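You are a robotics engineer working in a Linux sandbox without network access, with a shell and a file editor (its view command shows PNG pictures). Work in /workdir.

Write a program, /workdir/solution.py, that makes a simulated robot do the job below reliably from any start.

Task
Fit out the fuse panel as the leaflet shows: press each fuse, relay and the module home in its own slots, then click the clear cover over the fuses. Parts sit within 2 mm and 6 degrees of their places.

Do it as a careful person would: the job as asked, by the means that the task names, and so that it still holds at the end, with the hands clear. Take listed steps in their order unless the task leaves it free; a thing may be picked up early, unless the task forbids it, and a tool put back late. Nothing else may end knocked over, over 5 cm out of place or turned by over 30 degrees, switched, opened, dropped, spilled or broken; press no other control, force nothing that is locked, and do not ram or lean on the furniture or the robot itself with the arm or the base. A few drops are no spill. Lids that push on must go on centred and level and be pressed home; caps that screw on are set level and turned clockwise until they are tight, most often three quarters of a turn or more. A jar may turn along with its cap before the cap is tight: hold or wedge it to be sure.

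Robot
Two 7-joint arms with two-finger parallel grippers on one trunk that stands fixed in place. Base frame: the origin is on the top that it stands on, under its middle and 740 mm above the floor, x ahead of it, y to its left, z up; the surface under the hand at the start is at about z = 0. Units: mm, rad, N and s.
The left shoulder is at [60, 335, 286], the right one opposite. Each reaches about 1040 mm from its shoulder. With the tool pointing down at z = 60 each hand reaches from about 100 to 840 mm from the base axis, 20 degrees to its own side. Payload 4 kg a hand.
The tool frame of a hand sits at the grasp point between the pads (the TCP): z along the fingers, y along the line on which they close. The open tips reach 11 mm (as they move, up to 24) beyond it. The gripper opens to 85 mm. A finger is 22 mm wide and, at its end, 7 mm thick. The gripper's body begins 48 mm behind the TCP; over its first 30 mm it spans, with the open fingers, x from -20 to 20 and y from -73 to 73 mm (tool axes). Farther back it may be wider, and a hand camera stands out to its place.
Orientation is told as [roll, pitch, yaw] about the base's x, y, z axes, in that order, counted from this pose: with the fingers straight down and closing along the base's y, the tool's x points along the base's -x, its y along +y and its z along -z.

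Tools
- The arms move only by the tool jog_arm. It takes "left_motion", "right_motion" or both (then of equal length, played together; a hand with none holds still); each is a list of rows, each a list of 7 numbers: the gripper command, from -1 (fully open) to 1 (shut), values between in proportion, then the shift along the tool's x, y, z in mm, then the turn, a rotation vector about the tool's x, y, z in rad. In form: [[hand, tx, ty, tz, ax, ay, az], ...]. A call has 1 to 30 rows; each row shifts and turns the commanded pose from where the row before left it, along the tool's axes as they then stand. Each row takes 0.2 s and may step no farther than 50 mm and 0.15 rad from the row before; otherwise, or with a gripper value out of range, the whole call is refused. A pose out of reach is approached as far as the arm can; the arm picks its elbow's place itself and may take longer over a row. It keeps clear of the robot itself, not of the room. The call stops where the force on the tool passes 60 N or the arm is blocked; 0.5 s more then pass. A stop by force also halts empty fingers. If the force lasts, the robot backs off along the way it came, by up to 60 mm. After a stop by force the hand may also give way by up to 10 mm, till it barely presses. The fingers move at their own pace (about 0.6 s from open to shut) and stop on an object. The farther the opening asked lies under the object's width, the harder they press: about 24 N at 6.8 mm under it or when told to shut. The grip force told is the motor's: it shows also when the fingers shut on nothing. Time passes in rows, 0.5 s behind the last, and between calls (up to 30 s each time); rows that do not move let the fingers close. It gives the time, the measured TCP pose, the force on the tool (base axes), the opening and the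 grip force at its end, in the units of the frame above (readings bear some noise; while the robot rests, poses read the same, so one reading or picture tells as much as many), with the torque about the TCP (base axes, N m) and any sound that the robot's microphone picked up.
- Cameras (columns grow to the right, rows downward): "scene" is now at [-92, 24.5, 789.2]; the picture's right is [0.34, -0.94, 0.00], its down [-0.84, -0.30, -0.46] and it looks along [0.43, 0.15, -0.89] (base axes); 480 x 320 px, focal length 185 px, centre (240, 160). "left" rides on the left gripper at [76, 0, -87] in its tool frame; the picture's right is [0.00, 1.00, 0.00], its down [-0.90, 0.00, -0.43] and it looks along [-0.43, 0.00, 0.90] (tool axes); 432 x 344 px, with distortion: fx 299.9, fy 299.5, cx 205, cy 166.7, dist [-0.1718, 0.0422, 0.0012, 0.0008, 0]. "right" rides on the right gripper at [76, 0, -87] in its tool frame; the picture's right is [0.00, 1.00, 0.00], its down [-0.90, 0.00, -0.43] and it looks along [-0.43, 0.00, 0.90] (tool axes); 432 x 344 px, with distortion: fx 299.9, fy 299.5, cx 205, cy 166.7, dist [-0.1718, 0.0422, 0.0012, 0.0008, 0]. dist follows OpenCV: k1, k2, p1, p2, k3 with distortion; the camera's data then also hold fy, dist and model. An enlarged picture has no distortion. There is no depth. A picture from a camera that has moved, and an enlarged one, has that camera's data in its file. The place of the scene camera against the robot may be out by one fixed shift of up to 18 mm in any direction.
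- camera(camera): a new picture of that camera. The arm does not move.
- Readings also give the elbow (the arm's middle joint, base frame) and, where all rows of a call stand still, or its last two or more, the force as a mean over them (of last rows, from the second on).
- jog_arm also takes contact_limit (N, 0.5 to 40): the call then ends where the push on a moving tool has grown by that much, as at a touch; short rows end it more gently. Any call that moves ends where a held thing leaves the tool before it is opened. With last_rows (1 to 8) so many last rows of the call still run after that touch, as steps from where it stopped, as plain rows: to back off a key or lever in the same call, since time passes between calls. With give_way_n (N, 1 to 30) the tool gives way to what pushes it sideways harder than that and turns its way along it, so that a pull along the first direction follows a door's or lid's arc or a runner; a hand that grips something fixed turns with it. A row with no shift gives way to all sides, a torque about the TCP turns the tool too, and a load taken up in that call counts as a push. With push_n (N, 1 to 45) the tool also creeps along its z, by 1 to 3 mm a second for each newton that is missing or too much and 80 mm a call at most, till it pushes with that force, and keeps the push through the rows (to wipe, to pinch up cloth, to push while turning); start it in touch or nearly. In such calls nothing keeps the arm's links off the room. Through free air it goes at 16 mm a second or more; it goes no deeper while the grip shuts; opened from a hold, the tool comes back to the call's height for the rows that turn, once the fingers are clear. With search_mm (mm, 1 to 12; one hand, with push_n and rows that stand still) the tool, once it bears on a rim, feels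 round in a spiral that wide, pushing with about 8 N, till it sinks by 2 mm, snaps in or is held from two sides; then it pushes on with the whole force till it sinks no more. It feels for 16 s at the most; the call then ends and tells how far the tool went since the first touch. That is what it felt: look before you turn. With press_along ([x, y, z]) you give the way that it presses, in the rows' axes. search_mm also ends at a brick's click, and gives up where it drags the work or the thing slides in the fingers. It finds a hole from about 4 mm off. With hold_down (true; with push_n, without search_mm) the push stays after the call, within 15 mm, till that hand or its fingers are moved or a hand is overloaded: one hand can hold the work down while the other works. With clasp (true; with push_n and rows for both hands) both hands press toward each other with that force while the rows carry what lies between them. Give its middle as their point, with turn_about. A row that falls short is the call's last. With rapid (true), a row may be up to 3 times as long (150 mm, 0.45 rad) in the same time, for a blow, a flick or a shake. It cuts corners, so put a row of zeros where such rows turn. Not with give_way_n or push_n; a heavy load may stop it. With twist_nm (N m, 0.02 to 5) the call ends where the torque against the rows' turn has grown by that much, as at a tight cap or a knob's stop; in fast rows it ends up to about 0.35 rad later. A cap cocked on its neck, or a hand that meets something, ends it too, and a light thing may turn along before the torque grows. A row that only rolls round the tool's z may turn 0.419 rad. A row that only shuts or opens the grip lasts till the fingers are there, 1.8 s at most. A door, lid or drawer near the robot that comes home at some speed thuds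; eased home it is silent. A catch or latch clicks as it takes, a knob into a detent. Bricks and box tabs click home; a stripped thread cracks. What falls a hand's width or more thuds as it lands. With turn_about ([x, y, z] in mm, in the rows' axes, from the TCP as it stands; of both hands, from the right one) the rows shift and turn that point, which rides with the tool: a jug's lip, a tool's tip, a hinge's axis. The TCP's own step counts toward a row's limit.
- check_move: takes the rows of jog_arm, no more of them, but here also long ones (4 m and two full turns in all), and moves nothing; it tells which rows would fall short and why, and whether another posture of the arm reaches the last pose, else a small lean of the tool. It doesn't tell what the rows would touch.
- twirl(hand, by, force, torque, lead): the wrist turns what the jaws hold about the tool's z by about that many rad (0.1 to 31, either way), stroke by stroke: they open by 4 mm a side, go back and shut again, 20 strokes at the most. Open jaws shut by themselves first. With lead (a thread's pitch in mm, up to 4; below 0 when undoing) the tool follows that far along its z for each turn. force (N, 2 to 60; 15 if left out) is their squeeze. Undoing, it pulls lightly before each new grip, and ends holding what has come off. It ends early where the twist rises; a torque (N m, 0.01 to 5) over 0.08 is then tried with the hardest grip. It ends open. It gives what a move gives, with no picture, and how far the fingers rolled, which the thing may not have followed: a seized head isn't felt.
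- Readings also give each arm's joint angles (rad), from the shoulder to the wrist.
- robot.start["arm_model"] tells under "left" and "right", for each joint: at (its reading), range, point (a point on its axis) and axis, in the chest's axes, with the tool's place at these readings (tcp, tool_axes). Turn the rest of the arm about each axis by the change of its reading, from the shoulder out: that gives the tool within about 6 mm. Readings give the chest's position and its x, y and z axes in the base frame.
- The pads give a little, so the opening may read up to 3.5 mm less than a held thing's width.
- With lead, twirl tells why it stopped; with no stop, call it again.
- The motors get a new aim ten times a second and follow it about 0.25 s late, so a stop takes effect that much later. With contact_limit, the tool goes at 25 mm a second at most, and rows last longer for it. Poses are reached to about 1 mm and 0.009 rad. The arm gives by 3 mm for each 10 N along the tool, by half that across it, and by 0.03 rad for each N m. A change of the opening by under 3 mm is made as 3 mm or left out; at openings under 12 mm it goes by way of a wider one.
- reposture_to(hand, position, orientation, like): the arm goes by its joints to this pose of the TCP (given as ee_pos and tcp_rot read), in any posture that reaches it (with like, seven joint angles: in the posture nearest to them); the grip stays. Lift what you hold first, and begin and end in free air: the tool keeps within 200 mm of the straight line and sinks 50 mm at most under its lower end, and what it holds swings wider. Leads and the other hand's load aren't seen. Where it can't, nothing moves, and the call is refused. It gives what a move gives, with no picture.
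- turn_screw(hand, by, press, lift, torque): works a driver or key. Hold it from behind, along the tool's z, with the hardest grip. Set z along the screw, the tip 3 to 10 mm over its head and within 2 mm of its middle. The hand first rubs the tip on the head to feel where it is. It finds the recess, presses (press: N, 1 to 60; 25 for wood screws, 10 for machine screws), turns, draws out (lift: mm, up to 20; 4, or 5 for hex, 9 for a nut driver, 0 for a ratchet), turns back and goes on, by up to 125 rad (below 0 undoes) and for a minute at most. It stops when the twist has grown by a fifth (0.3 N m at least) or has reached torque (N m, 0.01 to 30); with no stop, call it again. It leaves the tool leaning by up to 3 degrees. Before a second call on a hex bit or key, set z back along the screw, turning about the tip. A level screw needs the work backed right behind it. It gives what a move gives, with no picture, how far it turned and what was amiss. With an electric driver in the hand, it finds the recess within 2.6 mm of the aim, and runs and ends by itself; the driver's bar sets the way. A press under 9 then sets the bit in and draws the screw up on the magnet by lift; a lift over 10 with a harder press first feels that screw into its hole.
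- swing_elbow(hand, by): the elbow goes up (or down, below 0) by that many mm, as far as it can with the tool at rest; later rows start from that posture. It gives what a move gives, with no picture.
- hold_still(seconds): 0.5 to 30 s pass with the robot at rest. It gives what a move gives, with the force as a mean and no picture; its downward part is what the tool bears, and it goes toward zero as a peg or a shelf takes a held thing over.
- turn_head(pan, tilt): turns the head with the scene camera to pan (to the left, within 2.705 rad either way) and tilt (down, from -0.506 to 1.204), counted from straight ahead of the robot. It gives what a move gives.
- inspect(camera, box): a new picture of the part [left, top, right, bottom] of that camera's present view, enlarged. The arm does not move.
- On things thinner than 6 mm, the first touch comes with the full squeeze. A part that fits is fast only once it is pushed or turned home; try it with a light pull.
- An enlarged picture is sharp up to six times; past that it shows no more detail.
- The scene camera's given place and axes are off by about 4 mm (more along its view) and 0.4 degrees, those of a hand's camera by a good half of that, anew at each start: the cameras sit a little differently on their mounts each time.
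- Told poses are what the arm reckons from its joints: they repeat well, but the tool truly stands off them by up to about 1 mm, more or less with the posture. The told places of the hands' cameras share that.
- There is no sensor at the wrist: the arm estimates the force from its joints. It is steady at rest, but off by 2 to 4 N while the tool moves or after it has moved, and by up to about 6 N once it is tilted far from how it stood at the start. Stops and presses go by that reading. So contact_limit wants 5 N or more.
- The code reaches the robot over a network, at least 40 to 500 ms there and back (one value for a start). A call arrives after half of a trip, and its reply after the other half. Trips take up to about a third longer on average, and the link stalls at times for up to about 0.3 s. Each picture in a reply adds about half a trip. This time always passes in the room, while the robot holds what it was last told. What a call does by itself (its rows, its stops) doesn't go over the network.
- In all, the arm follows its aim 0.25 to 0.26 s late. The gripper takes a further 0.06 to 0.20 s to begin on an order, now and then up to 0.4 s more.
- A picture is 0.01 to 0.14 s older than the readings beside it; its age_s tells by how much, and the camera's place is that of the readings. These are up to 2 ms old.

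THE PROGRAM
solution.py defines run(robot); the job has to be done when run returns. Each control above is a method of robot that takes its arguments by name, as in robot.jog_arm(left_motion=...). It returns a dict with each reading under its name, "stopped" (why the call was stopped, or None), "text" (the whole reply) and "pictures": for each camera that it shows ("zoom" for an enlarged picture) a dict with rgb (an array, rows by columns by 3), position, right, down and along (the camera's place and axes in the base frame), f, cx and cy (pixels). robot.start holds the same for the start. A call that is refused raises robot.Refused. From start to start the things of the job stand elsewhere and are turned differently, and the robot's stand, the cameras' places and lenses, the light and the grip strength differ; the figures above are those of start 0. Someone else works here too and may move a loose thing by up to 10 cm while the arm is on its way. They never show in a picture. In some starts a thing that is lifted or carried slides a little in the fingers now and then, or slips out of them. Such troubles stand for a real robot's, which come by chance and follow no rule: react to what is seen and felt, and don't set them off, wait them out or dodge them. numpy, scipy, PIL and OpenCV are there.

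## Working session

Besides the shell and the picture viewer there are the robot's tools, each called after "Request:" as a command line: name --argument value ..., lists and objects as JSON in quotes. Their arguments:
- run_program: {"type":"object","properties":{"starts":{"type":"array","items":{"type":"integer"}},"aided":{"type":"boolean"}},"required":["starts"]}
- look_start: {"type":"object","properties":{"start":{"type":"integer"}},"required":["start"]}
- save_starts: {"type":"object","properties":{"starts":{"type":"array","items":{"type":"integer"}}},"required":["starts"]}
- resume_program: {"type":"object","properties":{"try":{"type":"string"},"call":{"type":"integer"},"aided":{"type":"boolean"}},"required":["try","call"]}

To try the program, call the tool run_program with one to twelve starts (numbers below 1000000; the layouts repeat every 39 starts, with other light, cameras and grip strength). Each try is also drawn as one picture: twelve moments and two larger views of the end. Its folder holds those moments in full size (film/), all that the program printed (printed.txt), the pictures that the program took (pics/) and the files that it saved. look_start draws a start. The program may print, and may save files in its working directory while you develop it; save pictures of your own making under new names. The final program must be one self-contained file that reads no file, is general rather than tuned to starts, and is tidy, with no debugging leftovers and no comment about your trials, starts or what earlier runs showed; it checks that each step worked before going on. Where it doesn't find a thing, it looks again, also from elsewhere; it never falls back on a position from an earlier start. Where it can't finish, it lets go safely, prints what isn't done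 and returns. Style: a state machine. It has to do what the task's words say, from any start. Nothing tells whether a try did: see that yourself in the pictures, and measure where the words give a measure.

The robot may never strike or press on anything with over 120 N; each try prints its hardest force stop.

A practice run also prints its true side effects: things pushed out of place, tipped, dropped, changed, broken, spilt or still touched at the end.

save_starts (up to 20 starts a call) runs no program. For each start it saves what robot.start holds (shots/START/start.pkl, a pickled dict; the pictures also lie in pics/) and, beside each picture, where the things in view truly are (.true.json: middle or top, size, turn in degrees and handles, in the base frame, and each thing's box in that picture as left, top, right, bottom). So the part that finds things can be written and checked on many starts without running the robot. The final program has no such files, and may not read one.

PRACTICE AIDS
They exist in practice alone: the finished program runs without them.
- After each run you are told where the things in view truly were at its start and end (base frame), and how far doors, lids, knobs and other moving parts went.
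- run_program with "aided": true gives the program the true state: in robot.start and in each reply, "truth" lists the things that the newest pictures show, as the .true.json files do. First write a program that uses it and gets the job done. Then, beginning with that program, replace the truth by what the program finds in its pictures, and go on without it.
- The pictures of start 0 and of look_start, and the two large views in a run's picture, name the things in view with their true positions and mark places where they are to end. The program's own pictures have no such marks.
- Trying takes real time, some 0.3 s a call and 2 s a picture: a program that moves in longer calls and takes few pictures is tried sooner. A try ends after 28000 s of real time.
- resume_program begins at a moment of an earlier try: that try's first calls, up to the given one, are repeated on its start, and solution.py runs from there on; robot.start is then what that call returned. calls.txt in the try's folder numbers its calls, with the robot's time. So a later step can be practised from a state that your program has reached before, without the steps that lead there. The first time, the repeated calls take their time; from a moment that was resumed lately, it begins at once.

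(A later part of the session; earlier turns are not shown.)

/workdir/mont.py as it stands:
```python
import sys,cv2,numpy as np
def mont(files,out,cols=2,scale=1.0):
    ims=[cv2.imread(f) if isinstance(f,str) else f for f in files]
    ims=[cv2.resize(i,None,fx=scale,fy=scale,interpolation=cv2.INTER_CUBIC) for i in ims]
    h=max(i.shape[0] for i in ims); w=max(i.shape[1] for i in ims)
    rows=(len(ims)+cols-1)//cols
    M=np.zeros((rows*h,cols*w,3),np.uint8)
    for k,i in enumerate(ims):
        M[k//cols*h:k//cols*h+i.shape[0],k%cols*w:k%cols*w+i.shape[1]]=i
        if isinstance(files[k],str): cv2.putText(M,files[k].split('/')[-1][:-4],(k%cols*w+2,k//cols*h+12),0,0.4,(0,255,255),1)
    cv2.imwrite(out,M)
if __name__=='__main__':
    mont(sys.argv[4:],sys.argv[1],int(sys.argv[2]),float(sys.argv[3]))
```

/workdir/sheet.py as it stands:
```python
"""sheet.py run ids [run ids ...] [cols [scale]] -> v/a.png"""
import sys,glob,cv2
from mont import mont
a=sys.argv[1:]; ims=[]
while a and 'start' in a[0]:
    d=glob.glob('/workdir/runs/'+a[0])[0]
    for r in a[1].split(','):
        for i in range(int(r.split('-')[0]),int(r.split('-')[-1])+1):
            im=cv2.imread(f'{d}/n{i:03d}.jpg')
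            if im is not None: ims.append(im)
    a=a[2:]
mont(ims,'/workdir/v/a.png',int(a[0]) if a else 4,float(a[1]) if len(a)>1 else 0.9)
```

```bash
cd /workdir && sed -i 's/^\(.*\)$/\1/' lg.sh && cat lg.sh; grep -v "> stops so far: [0-9]*$" runs/046_start132/log.txt | awk -F'[][]' '$2>=712 && $2<=1010' | grep -v "^\[[0-9]*\] --\|no fuse\|=====" | cut -c1-170 | head -70; python sheet.py 046_start132 162,163,164,165,167,168,169,170,171,172,173,174 4 0.9
```

```text
#!/bin/bash
# lg.sh run from to [extra-exclude]
awk -v a=${2:-0} -v b=${3:-999999} '{n=substr($1,2)+0; if(n>=a&&n<=b)print}' runs/$1/log.txt | grep -v -E "^\[[0-9]*\] (--|no )|force on the tool changed|> heard${4:+|$4}" | sed -e 's/  */ /g; s/\[ /[/g' | cut -c1-170
[712] FOUND fuse yellow [ 49.76   0.7  175.  ] p=0.42 [383. 264.  12.] #167 s=0.68 k=0.73 [ 388.33  261.81   12.87 -118.06   28.64  111.82]
[713] no relay grey [ 0.    0.28 87.  ] p=-0.04 [333. 235.  29.] #168 s=0.37 k=0.27 [318.32 234.21  27.99  -3.65  91.94  -0.57]
[714] no cover grey [222.35   0.17  99.  ] p=-0.05 [329. 206.  29.] #169 s=0.60 k=0.86 [320.   205.49  42.31   1.18 156.4    1.28]
[714] SETBACK yellow fuse (FAN 20) approach there is no way to take the part
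[726] FOUND fuse yellow [ 50.08   0.72 176.  ] p=0.42 [389. 263.  26.] #170 s=0.61 k=0.64 [ 391.61  261.05   19.76 -119.69   26.93  105.35]
[727] no relay grey [ 0.   0.3 80. ] p=-0.02 [332. 236.  31.] #171 s=0.47 k=0.53 [330.77 236.64  18.52   3.09   4.02   0.01]
[728] no cover grey [223.33   0.17 107.  ] p=-0.01 [336. 210.  34.] #172 s=0.41 k=0.70 [317.81 208.9   33.76  -7.06  94.44  -2.26]
[729] grasp left fetch 5.37 18.3 30.3 0.4
[732] above #173 s=0.47 k=0.34 [  0.06   0.91  16.23 148.81 -31.44 -32.88]
[739] grasp right fetch 5.37 18.3 22.8 0.4
[743] above #174 s=0.52 k=0.14 [  -4.5    -9.73    6.81 -137.04   73.65   55.69]
[751] grasp left drag 9 0 0.0 0.0
[754] above #175 s=0.27 k=0.90 [ 18.03 -14.09   8.98 -48.85  80.47  46.52]
[754] SETBACK yellow fuse (FAN 20) pick the part is no longer there
[766] FOUND fuse yellow [ 49.13   0.73 174.  ] p=0.44 [387. 263.  22.] #176 s=0.65 k=0.72 [ 389.32  261.33   15.11 -117.99   26.76  107.88]
[767] no relay grey [357.39   0.27  85.  ] p=-0.02 [337. 235.  38.] #177 s=0.43 k=0.39 [336.33 235.69  25.14   4.28   0.93   0.22]
[768] no cover grey [ 33.75   0.35 139.  ] p=-0.01 [332. 253.  55.] #178 s=0.51 k=0.48 [332.24 270.46  56.48  94.35   3.58  -2.86]
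[768] SETBACK yellow fuse (FAN 20) approach there is no way to take the part
[780] FOUND fuse yellow [ 49.55   0.71 173.  ] p=0.43 [384. 264.  13.] #179 s=0.68 k=0.76 [ 389.36  261.67   13.77 -117.39   27.17  109.5 ]
[781] no flasher grey [ 0.    0.31 87.  ] p=-0.18 [334. 235.  24.] #180 s=0.32 k=0.35 [ 330.79  217.56   20.43   -2.72 -126.99 -124.9 ]
[782] no cover grey [225.     0.17  94.  ] p=-0.01 [336. 210.  34.] #181 s=0.43 k=0.76 [318.29 208.9   34.24  -6.85  95.17  -1.97]
[782] SETBACK yellow fuse (FAN 20) approach there is no way to take the part
[791] no cover grey [ 33.75   0.34 143.  ] p=-0.01 [362. 191.  20.] #182 s=0.19 k=0.41 [361.06 190.81  -0.03  -5.3   -2.18 178.05]
[795] FOUND fuse yellow [ 50.19   0.72 181.5 ] p=0.42 [388. 263.  24.] #183 s=0.61 k=0.65 [ 391.3   261.14   19.41 -119.35   26.58  105.08]
[796] no flasher grey [ 2.4   0.31 81.  ] p=-0.17 [335. 234.  27.] #184 s=0.33 k=0.35 [ 331.03  217.32   21.38   -2.9  -126.91 -124.27]
[797] no cover grey [222.35   0.16 106.  ] p=-0.02 [337. 210.  34.] #185 s=0.41 k=0.71 [317.54 208.48  33.35  -7.31  94.61  -2.27]
[798] grasp left drag 9.5 0 0.0 0.0
[801] above #186 s=0.51 k=0.28 [-16.77   9.31 -33.48  85.44  24.02 -20.58]
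[806] grasp left drag 9 0 0.0 0.0
[809] above #187 s=0.18 k=0.62 [ 2.4  26.26 12.15 91.12 30.32 28.66]
[809] SETBACK yellow fuse (FAN 20) pick the part is no longer there
[821] FOUND fuse yellow [ 49.96   0.71 163.  ] p=0.49 [391. 261.  24.] #188 s=0.63 k=0.64 [ 393.36  259.64   19.09 -117.79   26.72  107.27]
[822] grasp left drag 10.3 0 0.0 0.0
[825] above #189 s=0.42 k=0.19 [-7.05  5.31 10.04 -9.26 -6.08 99.56]
[825] SETBACK yellow fuse (FAN 20) pick the part is no longer there
[834] no cover grey [ 34.67   0.33 135.  ] p=-0.01 [363. 190.  21.] #190 s=0.22 k=0.42 [361.35 190.8    0.28   1.96  -3.48  -2.14]
[838] FOUND fuse yellow [ 49.65   0.72 176.5 ] p=0.44 [389. 263.  24.] #191 s=0.62 k=0.67 [ 391.37  260.92   18.98 -118.32   26.26  105.65]
[839] no flasher grey [ 1.82  0.35 95.  ] p=-0.01 [325. 231.  24.] #192 s=0.23 k=0.53 [321.98 214.44  19.96 -54.02 104.17  94.26]
[840] no cover grey [218.82   0.18  97.  ] p=-0.05 [337. 205.  35.] #193 s=0.53 k=0.69 [318.04 205.62  33.49   4.45  95.48   1.36]
[841] grasp left drag 9.3 0 0.0 0.0
[844] above #194 s=0.45 k=0.55 [ -4.16   0.21  23.97 178.39   2.34  11.81]
[849] grasp left offer 1 18.3 30.3 0.4
[852] above #195 s=0.51 k=0.23 [  5.77  -0.74   4.33 179.49   0.47   6.89]
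[857] grasp left offer 1 18.3 30.3 0.36
[860] above #196 s=0.09 k=0.18 [ 0.26  1.79 -4.01 -0.48  0.06 -0.13]
[860] SETBACK yellow fuse (FAN 20) pick the part is no longer there
[872] FOUND fuse yellow [ 49.16   0.71 168.  ] p=0.35 [382. 264.  12.] #197 s=0.68 k=0.73 [ 388.08  261.78   12.89 -119.68   29.7   111.72]
[873] no relay grey [358.29   0.36  97.  ] p=-0.01 [330. 237.  25.] #198 s=0.42 k=0.14 [313.19 236.86  19.23   0.71  90.28   0.84]
[874] no cover grey [ 35.     0.34 140.  ] p=-0.01 [325. 256.  54.] #199 s=0.50 k=0.36 [325.28 273.18  54.1   91.13   3.13  -2.62]
[875] no cover grey [ 34.29   0.35 142.  ] p=-0.01 [331. 256.  53.] #200 s=0.50 k=0.43 [330.97 273.21  53.64  91.13   2.89  -2.39]
[875] SETBACK yellow fuse (FAN 20) approach there is no way to take the part
[887] FOUND fuse yellow [ 49.18   0.69 185.5 ] p=0.42 [387. 263.  22.] #201 s=0.65 k=0.71 [ 389.72  261.47   15.83 -118.33   27.16  108.33]
[888] no relay grey [ 0.    0.29 82.  ] p=-0.02 [332. 236.  34.] #202 s=0.44 k=0.54 [332.71 236.33  20.6    3.4    1.53 -90.  ]
[889] no cover grey [221.05   0.17 112.  ] p=-0.05 [336. 206.  34.] #203 s=0.52 k=0.62 [317.37 205.9   33.04   3.39  93.84   1.66]
[889] SETBACK yellow fuse (FAN 20) approach there is no way to take the part
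[898] no cover grey [ 34.47   0.34 140.  ] p=-0.01 [363. 191.  21.] #204 s=0.23 k=0.42 [361.24 191.54   0.03  -5.45  -3.62 177.5 ]
[902] FOUND fuse yellow [ 49.16   0.74 154.  ] p=0.43 [390. 263.  28.] #205 s=0.60 k=0.61 [ 392.45  260.94   21.8  -120.48   26.93  104.06]
[903] no flasher grey [ 0.    0.32 87.  ] p=-0.18 [333. 234.  24.] #206 s=0.31 k=0.35 [ 330.8   217.21   21.     -2.41 -127.83 -122.97]
[904] no cover grey [222.35   0.16 104.  ] p=-0.01 [336. 210.  34.] #207 s=0.42 k=0.73 [318.09 208.63  34.14  -7.08  95.26  -2.04]
[905] grasp left fetch 6.27 18.3 30.3 0.68
[908] above #208 s=0.65 k=0.72 [ 0.78  0.98 -5.54 -0.17  6.72  0.4 ]
[910] grasp left fetch 6.27 18.3 30.3 0.68
[913] above #209 s=0.64 k=0.66 [-0.68  0.44  2.75  0.05  1.46  0.01]
[918] width 0.0 [-1.7  0.5 -1.4] 32.9 [ 0.65  0.02 -0.01] [ 0.07  0.55 -0.2   2.18  0.29  0.44 -0.05]
[919] SETBACK yellow fuse (FAN 20) pick the fingers did not shut on the part
[928] no cover grey [ 34.47   0.33 141.  ] p=-0.01 [362. 189.  20.] #210 s=0.24 k=0.42 [360.68 189.43   0.05   1.81  -3.05  -2.1 ]
[932] FOUND fuse yellow [ 50.     0.68 177.  ] p=0.47 [387. 263.  22.] #211 s=0.66 k=0.73 [ 389.62  261.61   15.24 -117.19   26.98  109.06]
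[933] no flasher grey [ 2.    0.35 86.  ] p=-0.01 [325. 231.  24.] #212 s=0.29 k=0.60 [323.85 214.94  21.8  -64.05 104.29  90.44]
[934] no cover grey [225.88   0.17 100.  ] p=-0.02 [336. 209.  33.] #213 s=0.43 k=0.73 [318.13 208.31  33.47  -5.98  96.22  -1.58]
[934] SETBACK yellow fuse (FAN 20) approach there is no way to take the part
```

View /workdir/v/a.png

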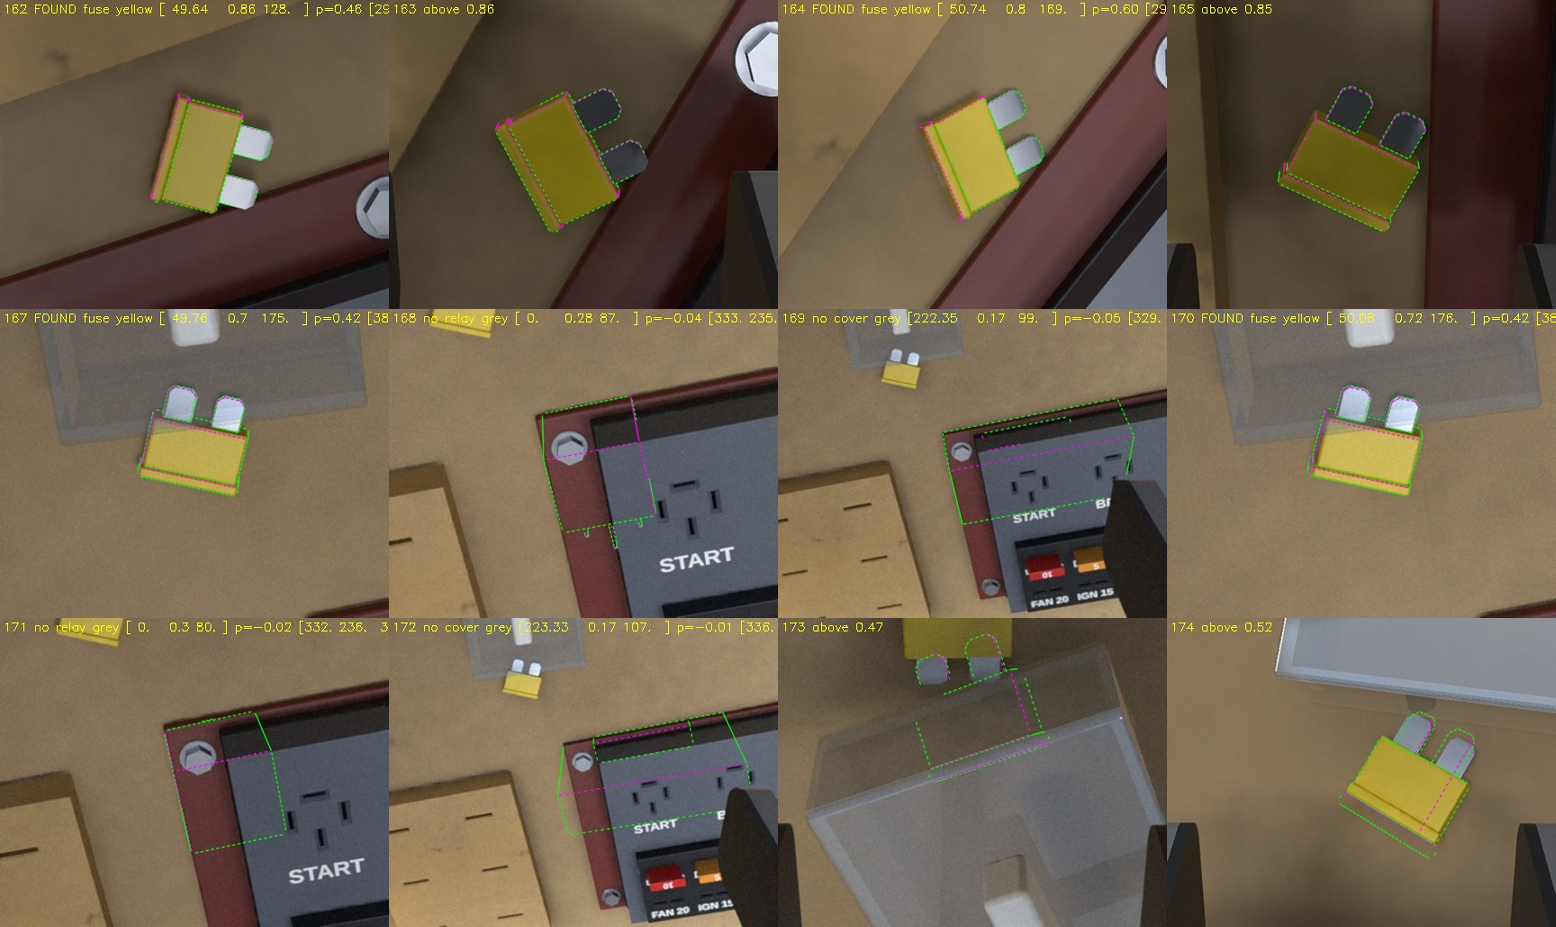

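```bash
cd /workdir && cat src/60_bench.py src/70_grasp.py
```

```text
# -------------------------------------------------------------------------------------------------------- the bench

MEETING_PLACE = np.array([130.0, 0.0, 95.0])


class Thing:
    """A part as it was last seen."""

    def __init__(self, kind, colour, where):
        self.kind, self.colour, self.pose = kind, colour, where

    @property
    def place(self):
        return apply(self.pose, self.kind.centre)

    def covers(self, place, eye):
        """Whether a place that is seen from the eye may be a spot on this part."""
        back = inverse(self.pose)
        return self.kind.shape.hides(apply(back, [place + 5 * unit(place - eye)]), apply(back, eye), 2)[0]


class Bench:
    """Where everything is known to be."""

    def __init__(self):
        self.panel = self.sheet = None
        self.loose, self.fitted, self.taken_places, self.tight_places = [], [], [], []

    def seat(self, step):
        return self.panel @ pose(step.seat)

    @property
    def things(self):
        return self.loose + [Thing(step.kind, step.colour, self.seat(step)) for step in self.fitted]

    @property
    def furniture(self):
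        found = [(FEET, np.eye(4)), (SURROUNDINGS, self.panel), (SHEET, self.sheet)]
        return [(shape, where) for shape, where in found if where is not None]

    @property
    def tall_obstacles(self):
        return [(BENCH_TOP, np.eye(4))] + self.furniture

    def low_obstacles(self, place, *without):
        return [(FIXTURE, self.panel)] + [(thing.kind.shape, thing.pose) for thing in self.things
                                          if thing not in without and length(thing.place[:2] - place[:2]) < 130]

    def obstacles(self, place, *without):
        return self.tall_obstacles + self.low_obstacles(place, *without)

    def explains(self, place, colour, eye, doubting):
        """Whether a spot belongs to a known part. In doubt, a loose one counts only if its colour is the same."""
        return any(thing.covers(place, eye) and not (doubting and thing in self.loose and thing.colour != colour)
                   for thing in self.things)

    def in_socket(self, thing):
        """Whether a part is a fuse that has got into the module's wider socket."""
        return thing.kind is FUSE and np.abs(thing.place - apply(self.panel, WIDE_SOCKET)).max() < 9

    def grasps(self, thing):
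        found = grasps_of(thing) + (socket_grasps(self.panel) if self.in_socket(thing) else [])
        return found if thing.kind is COVER else found + drags_of(thing)

    def floor(self, kind, points):
        """The height of the highest surface that could bear a kind of part under each point, give or take a few mm."""
        supports = [(FIXTURE, self.panel)] + [(thing.kind.shape, thing.pose) for thing in self.things
                                              if thing.kind.radius > kind.radius]
        heights, sky = np.zeros(len(points)), 200
        for shape, where in supports:
            enter, leave = shape.crossings(apply(inverse(where), points * (1, 1, 0) + sky * Z), -where[2:3, :3])
            tops = np.where(enter < leave, sky - enter, 0)
            tops[points[:, 2:] < tops - np.clip(0.3 * tops, 3, 7)] = 0
            heights = np.maximum(heights, tops.max(1))
        return heights

    def footing(self, kind, view, place):
        """The point of support of a part that the view shows at a place."""
        rise, levels = kind.size[0] / 2, np.arange(60.0, -1, -1)
        feet = np.array([view.on_level(view.project(place), level + rise) for level in levels]) - rise * Z
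        return feet[np.argmax(self.floor(kind, feet) >= levels - 0.5)]

    def settled(self, kind, where, eye):
        """A fitted pose slid along the line of sight till it rests on what lies under it. An upright part is left
        as it is, since its contacts may reach into a hole."""
        if kind.reach and where[2, 2] > 0.75:
            return where
        corners = apply(where, kind.shape.corners)
        gap = (corners[:, 2] - self.floor(kind, corners)).min()
        sight = apply(where, kind.centre) - eye
        return pose(-sight * gap / sight[2]) @ where if abs(gap) < 4 + length(sight) / 100 else where

    def free_places(self, hands):
        """Places on the bare bench that the hands reach well, the roomiest first."""
        places = apply(self.panel, list(itertools.product(range(-150, 190, 20), range(-340, 341, 20), [8.0])))
        room = np.full(len(places), 55.0)
        for shape, where in self.furniture + [(FIXTURE, self.panel)] + [
                (thing.kind.shape, thing.pose) for thing in self.loose]:
            room = np.minimum(room, shape.clearance(apply(inverse(where), places)))
        for place in self.taken_places:
            room = np.minimum(room, length(places - place) - 50)
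        stretch = np.max([np.abs(length(places[:, :2] - hand.shoulder[:2]) - 470) for hand in hands], 0)
        merits = (room - 0.03 * length(places - apply(self.panel, MEETING_PLACE)) - np.maximum(stretch - 170, 0)
                  - np.maximum(130 - FEET.clearance(places), 0))
        return places[np.argsort(-merits)] * (1, 1, 0)

    def ways_out(self, thing, off_centre):
        """The level shifts by which a part can be dragged without running into anything, the roomiest end first;
        places that have proved too tight come later. A part that is pressed off its centre tips over when it is drawn
        to that side."""
        shape, low = thing.kind.shape, self.low_obstacles(thing.place, thing)
        outline = apply(thing.pose, np.vstack([shape.corners, shape.samples[::5, :3]])) + 1.5 * Z
        ring = np.array([(thing.kind.radius + gap) * toward(angle) for gap in (0, 8, 16, 24)
                         for angle in np.arange(12) * PI / 6])
        tall, found = self.furniture, []

        def room(points, obstacles):
            return np.min([other.clearance(apply(inverse(where), points)) for other, where in obstacles], 0)

        for heading in np.arange(16) * PI / 8:
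            for distance in [*range(5, 80, 5), *range(80, 161, 10)]:
                way = distance * toward(heading)
                if room(outline + way, low + tall).min() < min(0, room(outline, low + tall).min()) - 0.3:
                    break
                end = (thing.place + way)[None]
                around = end * (1, 1, 0) + ring + (self.floor(thing.kind, end)[0] + 2) * Z
                crowding = (room(around, low + tall) < 0).mean()
                cost = 100 * crowding - 0.3 * min(room(end, tall)[0], 100) + 0.05 * distance
                cost += 15 * sum(length(end[0] - place) < 15 for place in self.tight_places)
                found.append((cost + 25 * max(off_centre @ toward(heading), 0), way))
        return [way for _, way in sorted(found, key=lambda entry: entry[0]) if length(way) > 14]


# -------------------------------------------------------------------------------------------------- choosing a grasp

PLUG, OFFER, FETCH, DRAG = "plug", "offer", "fetch", "drag"
TIP_TRIM, LEAST_CLEARANCE = 2.0, 1.2
MOST_LEAN = 0.85
PLUG_LEANS = (0, 0.25, -0.25, 0.4, -0.4)


class Grasp:
    """A way to take a part: to plug it in as it is held, to offer it to the other hand, or only to fetch it."""

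    def __init__(self, purpose, tool, width, handle, back, cost):
        self.purpose, self.tool, self.width, self.cost = purpose, tool, width, cost
        self.handle, self.back, self.opening = handle, back, 0.0
        self.off_centre = np.zeros(3)

    @property
    def share(self):
        """How much of the piece that is gripped lies between the pads."""
        inside = apply(inverse(self.tool), self.handle)
        return ((np.abs(inside[:, 0]) < PAD_HALF - 0.3) & (inside[:, 2] < tip_depth(self.width) - 1)).mean()

    def fit_in(self, thing, obstacles):
        """Draws the hand back and narrows it till it touches nothing else; tells whether a hold is left."""
        if self.purpose == DRAG:
            return clearance(whole_hand_shape(0), self.tool, obstacles) >= LEAST_CLEARANCE
        while self.share >= 0.22:
            room = clearance(whole_hand_shape(round(self.width), TIP_TRIM), self.tool, obstacles)
            for play in (12, 7, 4.5) if room >= LEAST_CLEARANCE else ():
                room = clearance(whole_hand_shape(round(self.width + play), TIP_TRIM), self.tool,
                                 obstacles + [(thing.kind.shape, thing.pose)])
                if room >= LEAST_CLEARANCE:
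                    self.opening = self.width + play
                    return True
            self.tool = pose(self.back * np.clip(LEAST_CLEARANCE + 0.05 - room, 0.3, 2)) @ self.tool
        return False


def grasps_of(thing):
    """All the ways to take a part, whatever stands round it."""
    kind, where = thing.kind, thing.pose
    upright = where[2, 2] > 0.8
    if kind is FLASHER and abs(where[2, 2]) < 0.7:
        where = where @ turn(Z, heading_of(where[2, :2]))
    size = RIB_SIZE if kind is COVER and upright else kind.size
    centre = Z * (kind.height - size[2] / 2)
    axes, found = where[:3, :3].T, []
    for closing, facing in itertools.product(range(3), (1, -1)):
        down = max({0, 1, 2} - {closing}, key=lambda index: abs(axes[index, 2]))
        side = 3 - closing - down
        contacts = kind.reach * (closing == 2)
        width = size[closing] + contacts
        if abs(axes[closing, 2]) > 0.5 or width > 70:
            continue
        square = frame(apply(where, centre - Z * contacts / 2), facing * axes[side],
                       -np.sign(axes[down, 2]) * axes[down])
        depth, handle = min(size[down] / 2 + 1.5, 9), apply(where, centre + CELLS * size)
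        if kind is FLASHER and side == 2:
            handle = apply(square, CELLS * (kind.height, kind.size[0], 4) + 2.5 * Z)
        leans = (0, 0.3, -0.3, 0.6, -0.55, 0.8, 1.1) + (-0.75,) * (kind is COVER)
        ways = [(FETCH, along * size[side], depth, lean, 5 + 2 * abs(along) + 6 * (contacts > 0) + width / 50)
                for along in ((0, 0.5, -0.5, 0.9, -0.9) if kind is FUSE else (0, 0.3, -0.3)) for lean in leans]
        any_side = kind in (RELAY, FLASHER)
        if upright and (closing == 0 or any_side):
            ways += [(PLUG, 0, kind.plug_cover - size[2] / 2 + 3 * abs(lean), lean, 0) for lean in PLUG_LEANS]
        if side == 2 and facing == -1 and kind is not COVER and (closing == 1 or any_side):
            along = kind.height / 2 - kind.pick_cover + PAD_HALF
            ways += [(OFFER, along, depth, lean, 1) for lean in ((0,) if kind is FUSE else (0, 0.2, -0.2))]
        for purpose, along, depth, lean, cost in ways:
            tool = square @ shift(along, 0, depth) @ fingertip(width, lean)
            if tool[2, 2] < (-0.4 if purpose == FETCH else -0.7):
                awry = laying_down(kind, inverse(tool) @ where)[1] if purpose == FETCH else 0
                cost += 3 * abs(lean) + 2 * (lean < -0.5 or lean > 0.7) + 5 * awry
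                if kind is COVER and not upright:
                    handle = apply(square @ shift(along), CELLS * (30, width, size[down]))
                    cost += 8 * awry
                found.append(Grasp(purpose, tool, width, handle, -square[:3, 2], cost))
    return found


def socket_grasps(panel):
    """The ways to take a fuse by its ends with the fingertips on the panel, however it leans in the socket."""
    mouth, width = panel @ pose(WIDE_SOCKET), FUSE.size[1]
    handle = apply(mouth, 3 * (CELLS + Z))
    return [Grasp(FETCH, mouth @ frame(-0.7 * Z, side, -Z) @ shift(along) @ fingertip(width, 0), width, handle, Z, cost)
            for side in (X, -X) for along, cost in ((0, -3), (6, -2), (-6, -2))]


def drags_of(thing):
    """The ways to set the shut fingertips on a part, to drag it out of a tight place."""
    body = apply(thing.pose, thing.kind.centre + CELLS * thing.kind.size / 0.9)
    found = []
    for heading, lean, along in itertools.product(np.arange(12) * PI / 6, (0, 0.3, 0.6, 0.85, 1.1, -0.5), (0, 1, -1)):
        place = thing.place + along * (3.5 if lean else 9) * toward(heading)
        place[2] = body[length(body[:, :2] - place[:2]) < (6 if lean else 11), 2].max(initial=thing.place[2])
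        tool = pointing_down(place, heading) @ fingertip(0, lean, 50)
        found.append(Grasp(DRAG, tool, 0, body, Z, 9 + abs(lean) + 3 * (lean > 0.7) + abs(along)))
        found[-1].off_centre = (place - thing.place) * bool(lean)
    return found


def laying_down(kind, held):
    """The turn of the tool, from pointing down, that brings a held part nearest to its usual resting pose, and the
    angle that is still missing then. The tool can't lean as far toward its camera as away from it, and leans farther
    when it holds the cover high up: a cover that lay on its back then ends upright or at least on end."""
    ups = [Z] if kind is COVER else [X, -X] + [Y, -Y] * (kind is RELAY)
    if kind is FLASHER:
        ups = [side * unit((held[2, :3] + 1e-3 * held[0, :3]) * (1, 1, 0)) for side in (1, -1)]
    most = MOST_LEAN + 0.5 * (kind is COVER and held[2, 2] > 0 and apply(held, kind.centre)[2] > 25)
    options = []
    for side in ups:
        up = held[:3, :3] @ side
        angle, axis = np.arccos(np.clip(-up[2], -1, 1)), unit(np.cross(up, -Z) + 1e-6 * Y)
        lean = min(angle, most + 0.3 * min(axis[1], 0))
        options.append((axis * lean, angle - lean))
    return min(options, key=lambda option: option[1] + 0.1 * length(option[0]))


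def pinched(kind, held):
    """The nearest pose in which a part sits square and centred between the pads."""
    across = held[1, :3]
    square = np.where(np.abs(across) == np.abs(across).max(), across, 0)
    if kind is FLASHER and not square[2]:
        square = across * (1, 1, 0)
    middle = apply(held, kind.shape.middle)
    return pose(middle * (1, 0, 1)) @ turn(np.cross(held[:3, :3] @ unit(square), Y), 1) @ pose(-middle) @ held


def plug_grip(kind, part, cover, closing, lean):
    """The tool's pose with the fingers over the top `cover` mm of a part, closing as near along `closing` as the
    part's sides allow."""
    sides = {RELAY: (X, Y, -X, -Y), FLASHER: (closing @ part[:3, :3] * (1, 1, 0),)}.get(kind, (X, -X))
    side = max((part[:3, :3] @ unit(side) for side in sides), key=lambda side: side @ closing)
    square = frame(apply(part, Z * (kind.height - cover)), np.cross(side, -part[:3, 2]), -part[:3, 2])
    return square @ fingertip(kind.size[0], lean)
```

```bash
cd /workdir && ./lg.sh 046_start132 189 232 'stops so far|pads' | cut -c1-200; python - <<'E'
import re
L=open('/workdir/runs/046_start132/log.txt').read().splitlines()
for l in L[:90]:
    if 'FOUND' in l: print(l[:110])
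E
cat src/20_shape.py
```

```text
[189] grasp right offer 1 18.3 30.3 0.28
[192] above #44 s=0.90 k=0.89 [-0.52 0.44 0.47 0.12 1.18 0.06]
[197] width 18.5 [-0.6 -1.3 1.5] 42.7 [-0.49 0.19 -0.41] [1.86 0.85 0.74 1.84 -0.82 0.76 -2.41]
[201] held right orange [28.91 0.7 157. ] #45 s=0.89 k=0.85 [-0.54 0.02 -0.14 0.03 -0.71 0.02]
[204] meet 0 [0.72 0.88 0.36 1.72 -1.41 1.16 -1.2 ] [-0.6 0.92 -0.74 1.85 -0.27 0.9 0.04]
[206] held right orange [29.44 0.73 148. ] #48 s=0.84 k=0.84 [0.59 0.02 0.46 0.02 -0.14 0.04]
[208] taken 5.5 5.2 [-0.7 0.6 -1. ] [-0.9 -3. -2.9]
[212] held left orange [28.93 0.72 156. ] #50 s=0.74 k=0.85 [0.04 -0.45 -3.63 -0.27 0.01 0.01]
[212] own ref c=0.65 #51 s=0.69 k=0.67 [-0.01 0.47 1.83 -0.62 0.01 -0. ]
[218] own c=0.54/0.65 #52 s=0.57 k=0.15 [0. 0. 0. 0. 0. 0.]
[219] panel #53 s=0.83 k=0.75 [-1.16 1.93 0.26 0.06 0.05 0.1 ]
[221] own c=0.49/0.65 #54 s=0.53 k=0.08 [0. 0. 0. 0. 0. 0.]
[222] panel #55 s=0.82 k=0.73 [0.04 0.37 -0.11 -0.02 0. -0. ]
[223] SETBACK orange fuse (DIAL 5) plug the part sits badly in the fingers
[232] ===== orange fuse (DIAL 5)
[27] FOUND fuse blue [213.77   0.73 252.  ] p=1.36 [ 30. 157.   3.] #3 s=0.86 k=0.90 [ 24.32 154.6    2.55 -18
[28] FOUND fuse yellow [ 52.54   0.83 232.  ] p=1.13 [ 68. 236.   3.] #4 s=0.77 k=0.75 [ 62.09 233.25   3.93 -
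[29] FOUND fuse red [359.15   0.73 241.  ] p=1.15 [153. 374.   3.] #5 s=0.83 k=0.85 [150.52 369.72   1.67 -46.
[30] FOUND fuse green [140.75   0.61 175.  ] p=0.96 [189. 233.   3.] #6 s=0.74 k=0.87 [ 193.45  237.62    2.2 
[31] FOUND fuse orange [ 31.45   0.73 199.  ] p=0.68 [119. 195.   3.] #7 s=0.86 k=0.87 [113.46 195.73   2.67  
[38] FOUND cover grey [213.     0.15 131.  ] p=0.31 [423. 256.  19.] #11 s=0.87 k=0.79 [422.78 257.42  -0.78  
[42] FOUND module orange [ 17.65   0.65 156.  ] p=0.35 [450. 123.  13.] #12 s=0.68 k=0.52 [468.23 112.76  10.3
[48] FOUND relay grey [222.86   0.13  52.  ] p=0.44 [ 78. -69.  14.] #15 s=0.80 k=0.73 [ 76.56 -82.96  11.37 -
[55] FOUND relay blue [224.38   0.45 164.  ] p=0.82 [477.  -2.  14.] #16 s=0.79 k=0.77 [464.47   1.35  14.76 -
[56] FOUND flasher grey [220.     0.13 113.  ] p=0.26 [477. -76.  15.] #17 s=0.66 k=0.54 [465.52 -89.02  15.23
[63] FOUND fuse purple [262.11   0.57 134.  ] p=0.60 [366. 390.   3.] #18 s=0.79 k=0.88 [359.92 391.55   6.26 
[77] FOUND relay grey [226.67   0.1   90.  ] p=0.36 [ 363. -143.   14.] #20 s=0.75 k=0.74 [ 375.19 -138.14   1
[100] FOUND fuse red [358.72   0.7  134.  ] p=0.62 [442. 357.   3.] #22 s=0.81 k=0.91 [445.7  361.95   3.47  8
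[117] FOUND fuse red [358.4   0.7 134.5] p=0.66 [441. 364.   3.] #25 s=0.82 k=0.91 [444.22 369.61   3.75  85.1


# --------------------------------------------------------------------------------------------------- solid models

class Shape:
    """Convex solids and flat marks, with sample points along all their edges. `rolling` tells how freely a round
    thing may be turned about its z axis; the key edges of a `clear` thing show through it."""

    def __init__(self, spacing, rolling=0.0, clear=False):
        self.spacing, self.rolling, self.clear = spacing, rolling, clear
        self.samples = np.zeros((0, 16))
        self.planes = np.zeros((0, 4))
        self.first_plane = []
        self.corners = np.zeros((0, 3))

    def edge(self, a, b, normal_a, normal_b, radius=0.0, smooth=False, weight=1.0, key=False):
        span = length(b - a)
        count = max(1, int((span - 2 * radius) / self.spacing + 0.51))
        along = radius + (np.arange(count) + 0.5) / count * (span - 2 * radius)
        weight *= min(1.0, span / self.spacing)
        rest = np.r_[(b - a) / span, normal_a, normal_b, radius, smooth, weight, key]
        rows = np.column_stack([a + along[:, None] * (b - a) / span, np.tile(rest, (count, 1))])
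        self.samples = np.vstack([self.samples, rows])

    def solid(self, low, high, smooth=False, **style):
        """The hull of two matching rings of corners; a smooth one shows its side edges only as an outline."""
        low, high = np.asarray(low, float), np.asarray(high, float)
        middle = (low.mean(0) + high.mean(0)) / 2
        lid = np.cross(low[1] - low[0], low[2] - low[1])
        normals = unit(np.vstack([np.cross(np.roll(low, -1, 0) - low, high - low), lid, lid]))
        anchors = np.vstack([low, low[0], high[0]])
        normals *= np.sign(((anchors - middle) * normals).sum(1))[:, None]
        self.first_plane.append(len(self.planes))
        self.planes = np.vstack([self.planes, np.column_stack([normals, (anchors * normals).sum(1)])])
        if style.get("weight", 1) > 0:
            self.corners = np.vstack([self.corners, low, high])
        for i in range(len(low)):
            j = (i + 1) % len(low)
            self.edge(low[i], low[j], normals[i], normals[-2], **style)
            self.edge(high[i], high[j], normals[i], normals[-1], **style)
            self.edge(low[j], high[j], normals[i], normals[j], smooth=smooth, **style)
        return self

    def box(self, size_x, size_y, bottom, top, x=0.0, y=0.0, **style):
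        return self.solid(rectangle(size_x, size_y, bottom, x, y), rectangle(size_x, size_y, top, x, y), **style)

    def cone(self, low_radius, high_radius, bottom, top, x=0.0, y=0.0, **style):
        angles = np.arange(28) * 2 * PI / 28
        ring = np.column_stack([np.cos(angles), np.sin(angles), 0 * angles])
        return self.solid(ring * low_radius + (x, y, bottom), ring * high_radius + (x, y, top), smooth=True, **style)

    def blade(self, x, y, across, width, reach, thickness, bevel):
        """A flat contact that points down from z = 0 and is wide along `across`."""
        half = width / 2
        outline = [(-half, 0), (-half, bevel - reach), (bevel - half, -reach),
                   (half - bevel, -reach), (half, bevel - reach), (half, 0)]
        ring = np.array([(x, y, 0) + across * side + Z * depth for side, depth in outline])
        offset = np.cross(across, Z) * thickness / 2
        return self.solid(ring - offset, ring + offset, key=True)

    def mark(self, size_x, size_y, z, x=0.0, y=0.0, **style):
        ring = rectangle(size_x, size_y, z, x, y)
        for i in range(4):
            self.edge(ring[i - 1], ring[i], Z, Z, **style)
        return self

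    @property
    def middle(self):
        return (self.corners.min(0) + self.corners.max(0)) / 2

    def crossings(self, points, ways, margin=0.0):
        """How far along the rays from the points each solid, grown by the margin, is entered and left."""
        slope = ways @ self.planes[:, :3].T
        slope[np.abs(slope) < 1e-9] = 1e-9
        reach = (self.planes[:, 3] + margin - 0.02 - points @ self.planes[:, :3].T) / slope
        return (np.maximum.reduceat(np.where(slope < 0, reach, 0), self.first_plane, axis=1),
                np.minimum.reduceat(np.where(slope > 0, reach, 1e6), self.first_plane, axis=1))

    def hides(self, points, eye, margin=0.0):
        """Which points are hidden from the eye by the solids."""
        enter, leave = self.crossings(points, unit(eye - points), margin)
        return (np.minimum(leave, length(eye - points)[:, None]) - np.maximum(enter, 0) > 0.01).any(1)

    def clearance(self, points):
        """About how far each point lies outside the solids (below 0: inside)."""
        heights = points @ self.planes[:, :3].T - self.planes[:, 3]
        return np.maximum.reduceat(heights, self.first_plane, axis=1).min(1)

    def seen_from(self, eye):
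        """Points, directions, weights and key flags of the edge samples that show from the eye."""
        rows = self.samples[(self.samples[:, 14] > 0)]
        sight = eye - rows[:, :3]
        faces = ((sight * rows[:, 6:9]).sum(1) > 0).astype(int) + ((sight * rows[:, 9:12]).sum(1) > 0)
        keep = (faces == 1) | ((faces == 2) & (rows[:, 13] == 0))
        keep[keep] = ~self.hides(rows[keep, :3], eye) | (rows[keep, 15] > 0) & self.clear
        rows, sight, outline = rows[keep], sight[keep], faces[keep] == 1
        outward = rows[:, 6:9] + rows[:, 9:12]
        bend = (rows[:, 6:9] * rows[:, 9:12]).sum(1, keepdims=True)
        sideways = unit(np.cross(rows[:, 3:6], sight))
        sideways *= np.sign((sideways * outward).sum(1))[:, None]
        bulge = np.where(outline[:, None], sideways, unit(outward)) - outward / (1 + bend)
        crease = np.where(outline | (bend[:, 0] > 0.999), 1.0, 0.35)
        return rows[:, :3] + rows[:, 12:13] * bulge, rows[:, 3:6], rows[:, 14] * crease, rows[:, 15] > 0


def clearance(shape, where, others):
    """About the least distance from a shape to any of the others, given as pairs of shape and pose."""
    least = 1e3
    for other, there in others:
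        across = inverse(there) @ where
        least = min(least, other.clearance(apply(across, shape.samples[:, :3])).min(),
                    shape.clearance(apply(inverse(across), other.samples[:, :3])).min())
    return least


def rectangle(size_x, size_y, z, x=0.0, y=0.0):
    return np.array([(x + i * size_x / 2, y + j * size_y / 2, z) for i, j in ((-1, -1), (1, -1), (1, 1), (-1, 1))])
```

```bash
cd /workdir && ./lg.sh 046_start132 279 364 'stops so far|pads|panel|above|FOUND' | cut -c1-150; python sheet.py 046_start132 47,48,49,50,51,52,53,54 4 0.9; grep -c "sits badly" runs/0{37,40,42,43,46}_*/log.txt | grep -v ":0"
```

```text
[279] grasp right offer 1 18.3 30.3 0.28
[287] width 18.5 [-1. 0.7 0.8] 42.5 [0.05 0.4 -0.41] [0.46 0.69 -0. 1.97 0.07 0.48 1.7 ]
[291] held right orange [29.23 0.7 168. ] #63 s=0.88 k=0.82 [-0.78 -0.01 -0.52 -0.04 -0.33 -0.03]
[294] meet 0 [0.64 0.87 0.22 1.71 -1.34 1.07 -1.23] [-0.4 0.81 -0.38 1.87 -0.58 1.01 0.35]
[296] held right orange [29.22 0.73 158. ] #66 s=0.84 k=0.82 [0.73 0. 0.58 0.03 -0.21 0.02]
[298] taken 5.5 5.2 [0.8 1.6 -3.7] [0.6 -3.5 -1.5]
[302] held left orange [29.16 0.71 150. ] #68 s=0.63 k=0.84 [-0. 0.09 -4.33 -0.64 0. -0.01]
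[302] own ref c=0.71 #69 s=0.72 k=0.66 [0.04 0.41 2.12 0.28 -0.01 0.01]
[308] own c=0.62/0.71 #70 s=0.61 k=0.16 [0. 0. 0. 0. 0. 0.]
[311] own c=0.51/0.71 #72 s=0.54 k=0.15 [0. 0. 0. 0. 0. 0.]
[313] SETBACK orange fuse (DIAL 5) plug the part sits badly in the fingers
[321] ===== orange fuse (DIAL 5)
[329] grasp right offer 1 18.3 30.3 0.32
[337] width 18.5 [-2. -1.3 0.7] 42.1 [-0.19 0.33 -0.29] [0.48 0.72 0.1 1.89 -0.11 0.57 0.34]
[341] held right orange [28.7 0.72 160. ] #77 s=0.88 k=0.84 [-0.29 0.03 -0.51 0.06 -1.06 0.04]
[344] meet 0 [0.53 0.86 0.05 1.71 -1.26 0.95 -1.26] [-0.21 0.76 -0.11 1.87 -0.72 1.12 0.48]
[346] held right orange [29.24 0.73 164. ] #80 s=0.85 k=0.86 [0.5 -0.02 0.38 0.05 -0.04 0.09]
[348] taken 5.5 5.2 [-1.7 -1.3 -2.6] [-1.9 -2.7 -0.6]
[352] held left orange [28.98 0.71 166. ] #82 s=0.74 k=0.85 [0.08 0.14 -3.81 -0.02 0. 0.03]
[352] own ref c=0.72 #83 s=0.70 k=0.51 [-0.01 0.43 1.93 0.82 0. -0. ]
[358] own c=0.48/0.72 #84 s=0.51 k=0.14 [0. 0. 0. 0. 0. 0.]
[361] own c=0.54/0.72 #86 s=0.53 k=0.14 [0. 0. 0. 0. 0. 0.]
[363] SETBACK orange fuse (DIAL 5) plug the part sits badly in the fingers
runs/037_start26/log.txt:2
runs/040_start62/log.txt:1
runs/042_start104/log.txt:1
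runs/043_start120/log.txt:1
runs/046_start132/log.txt:3
```

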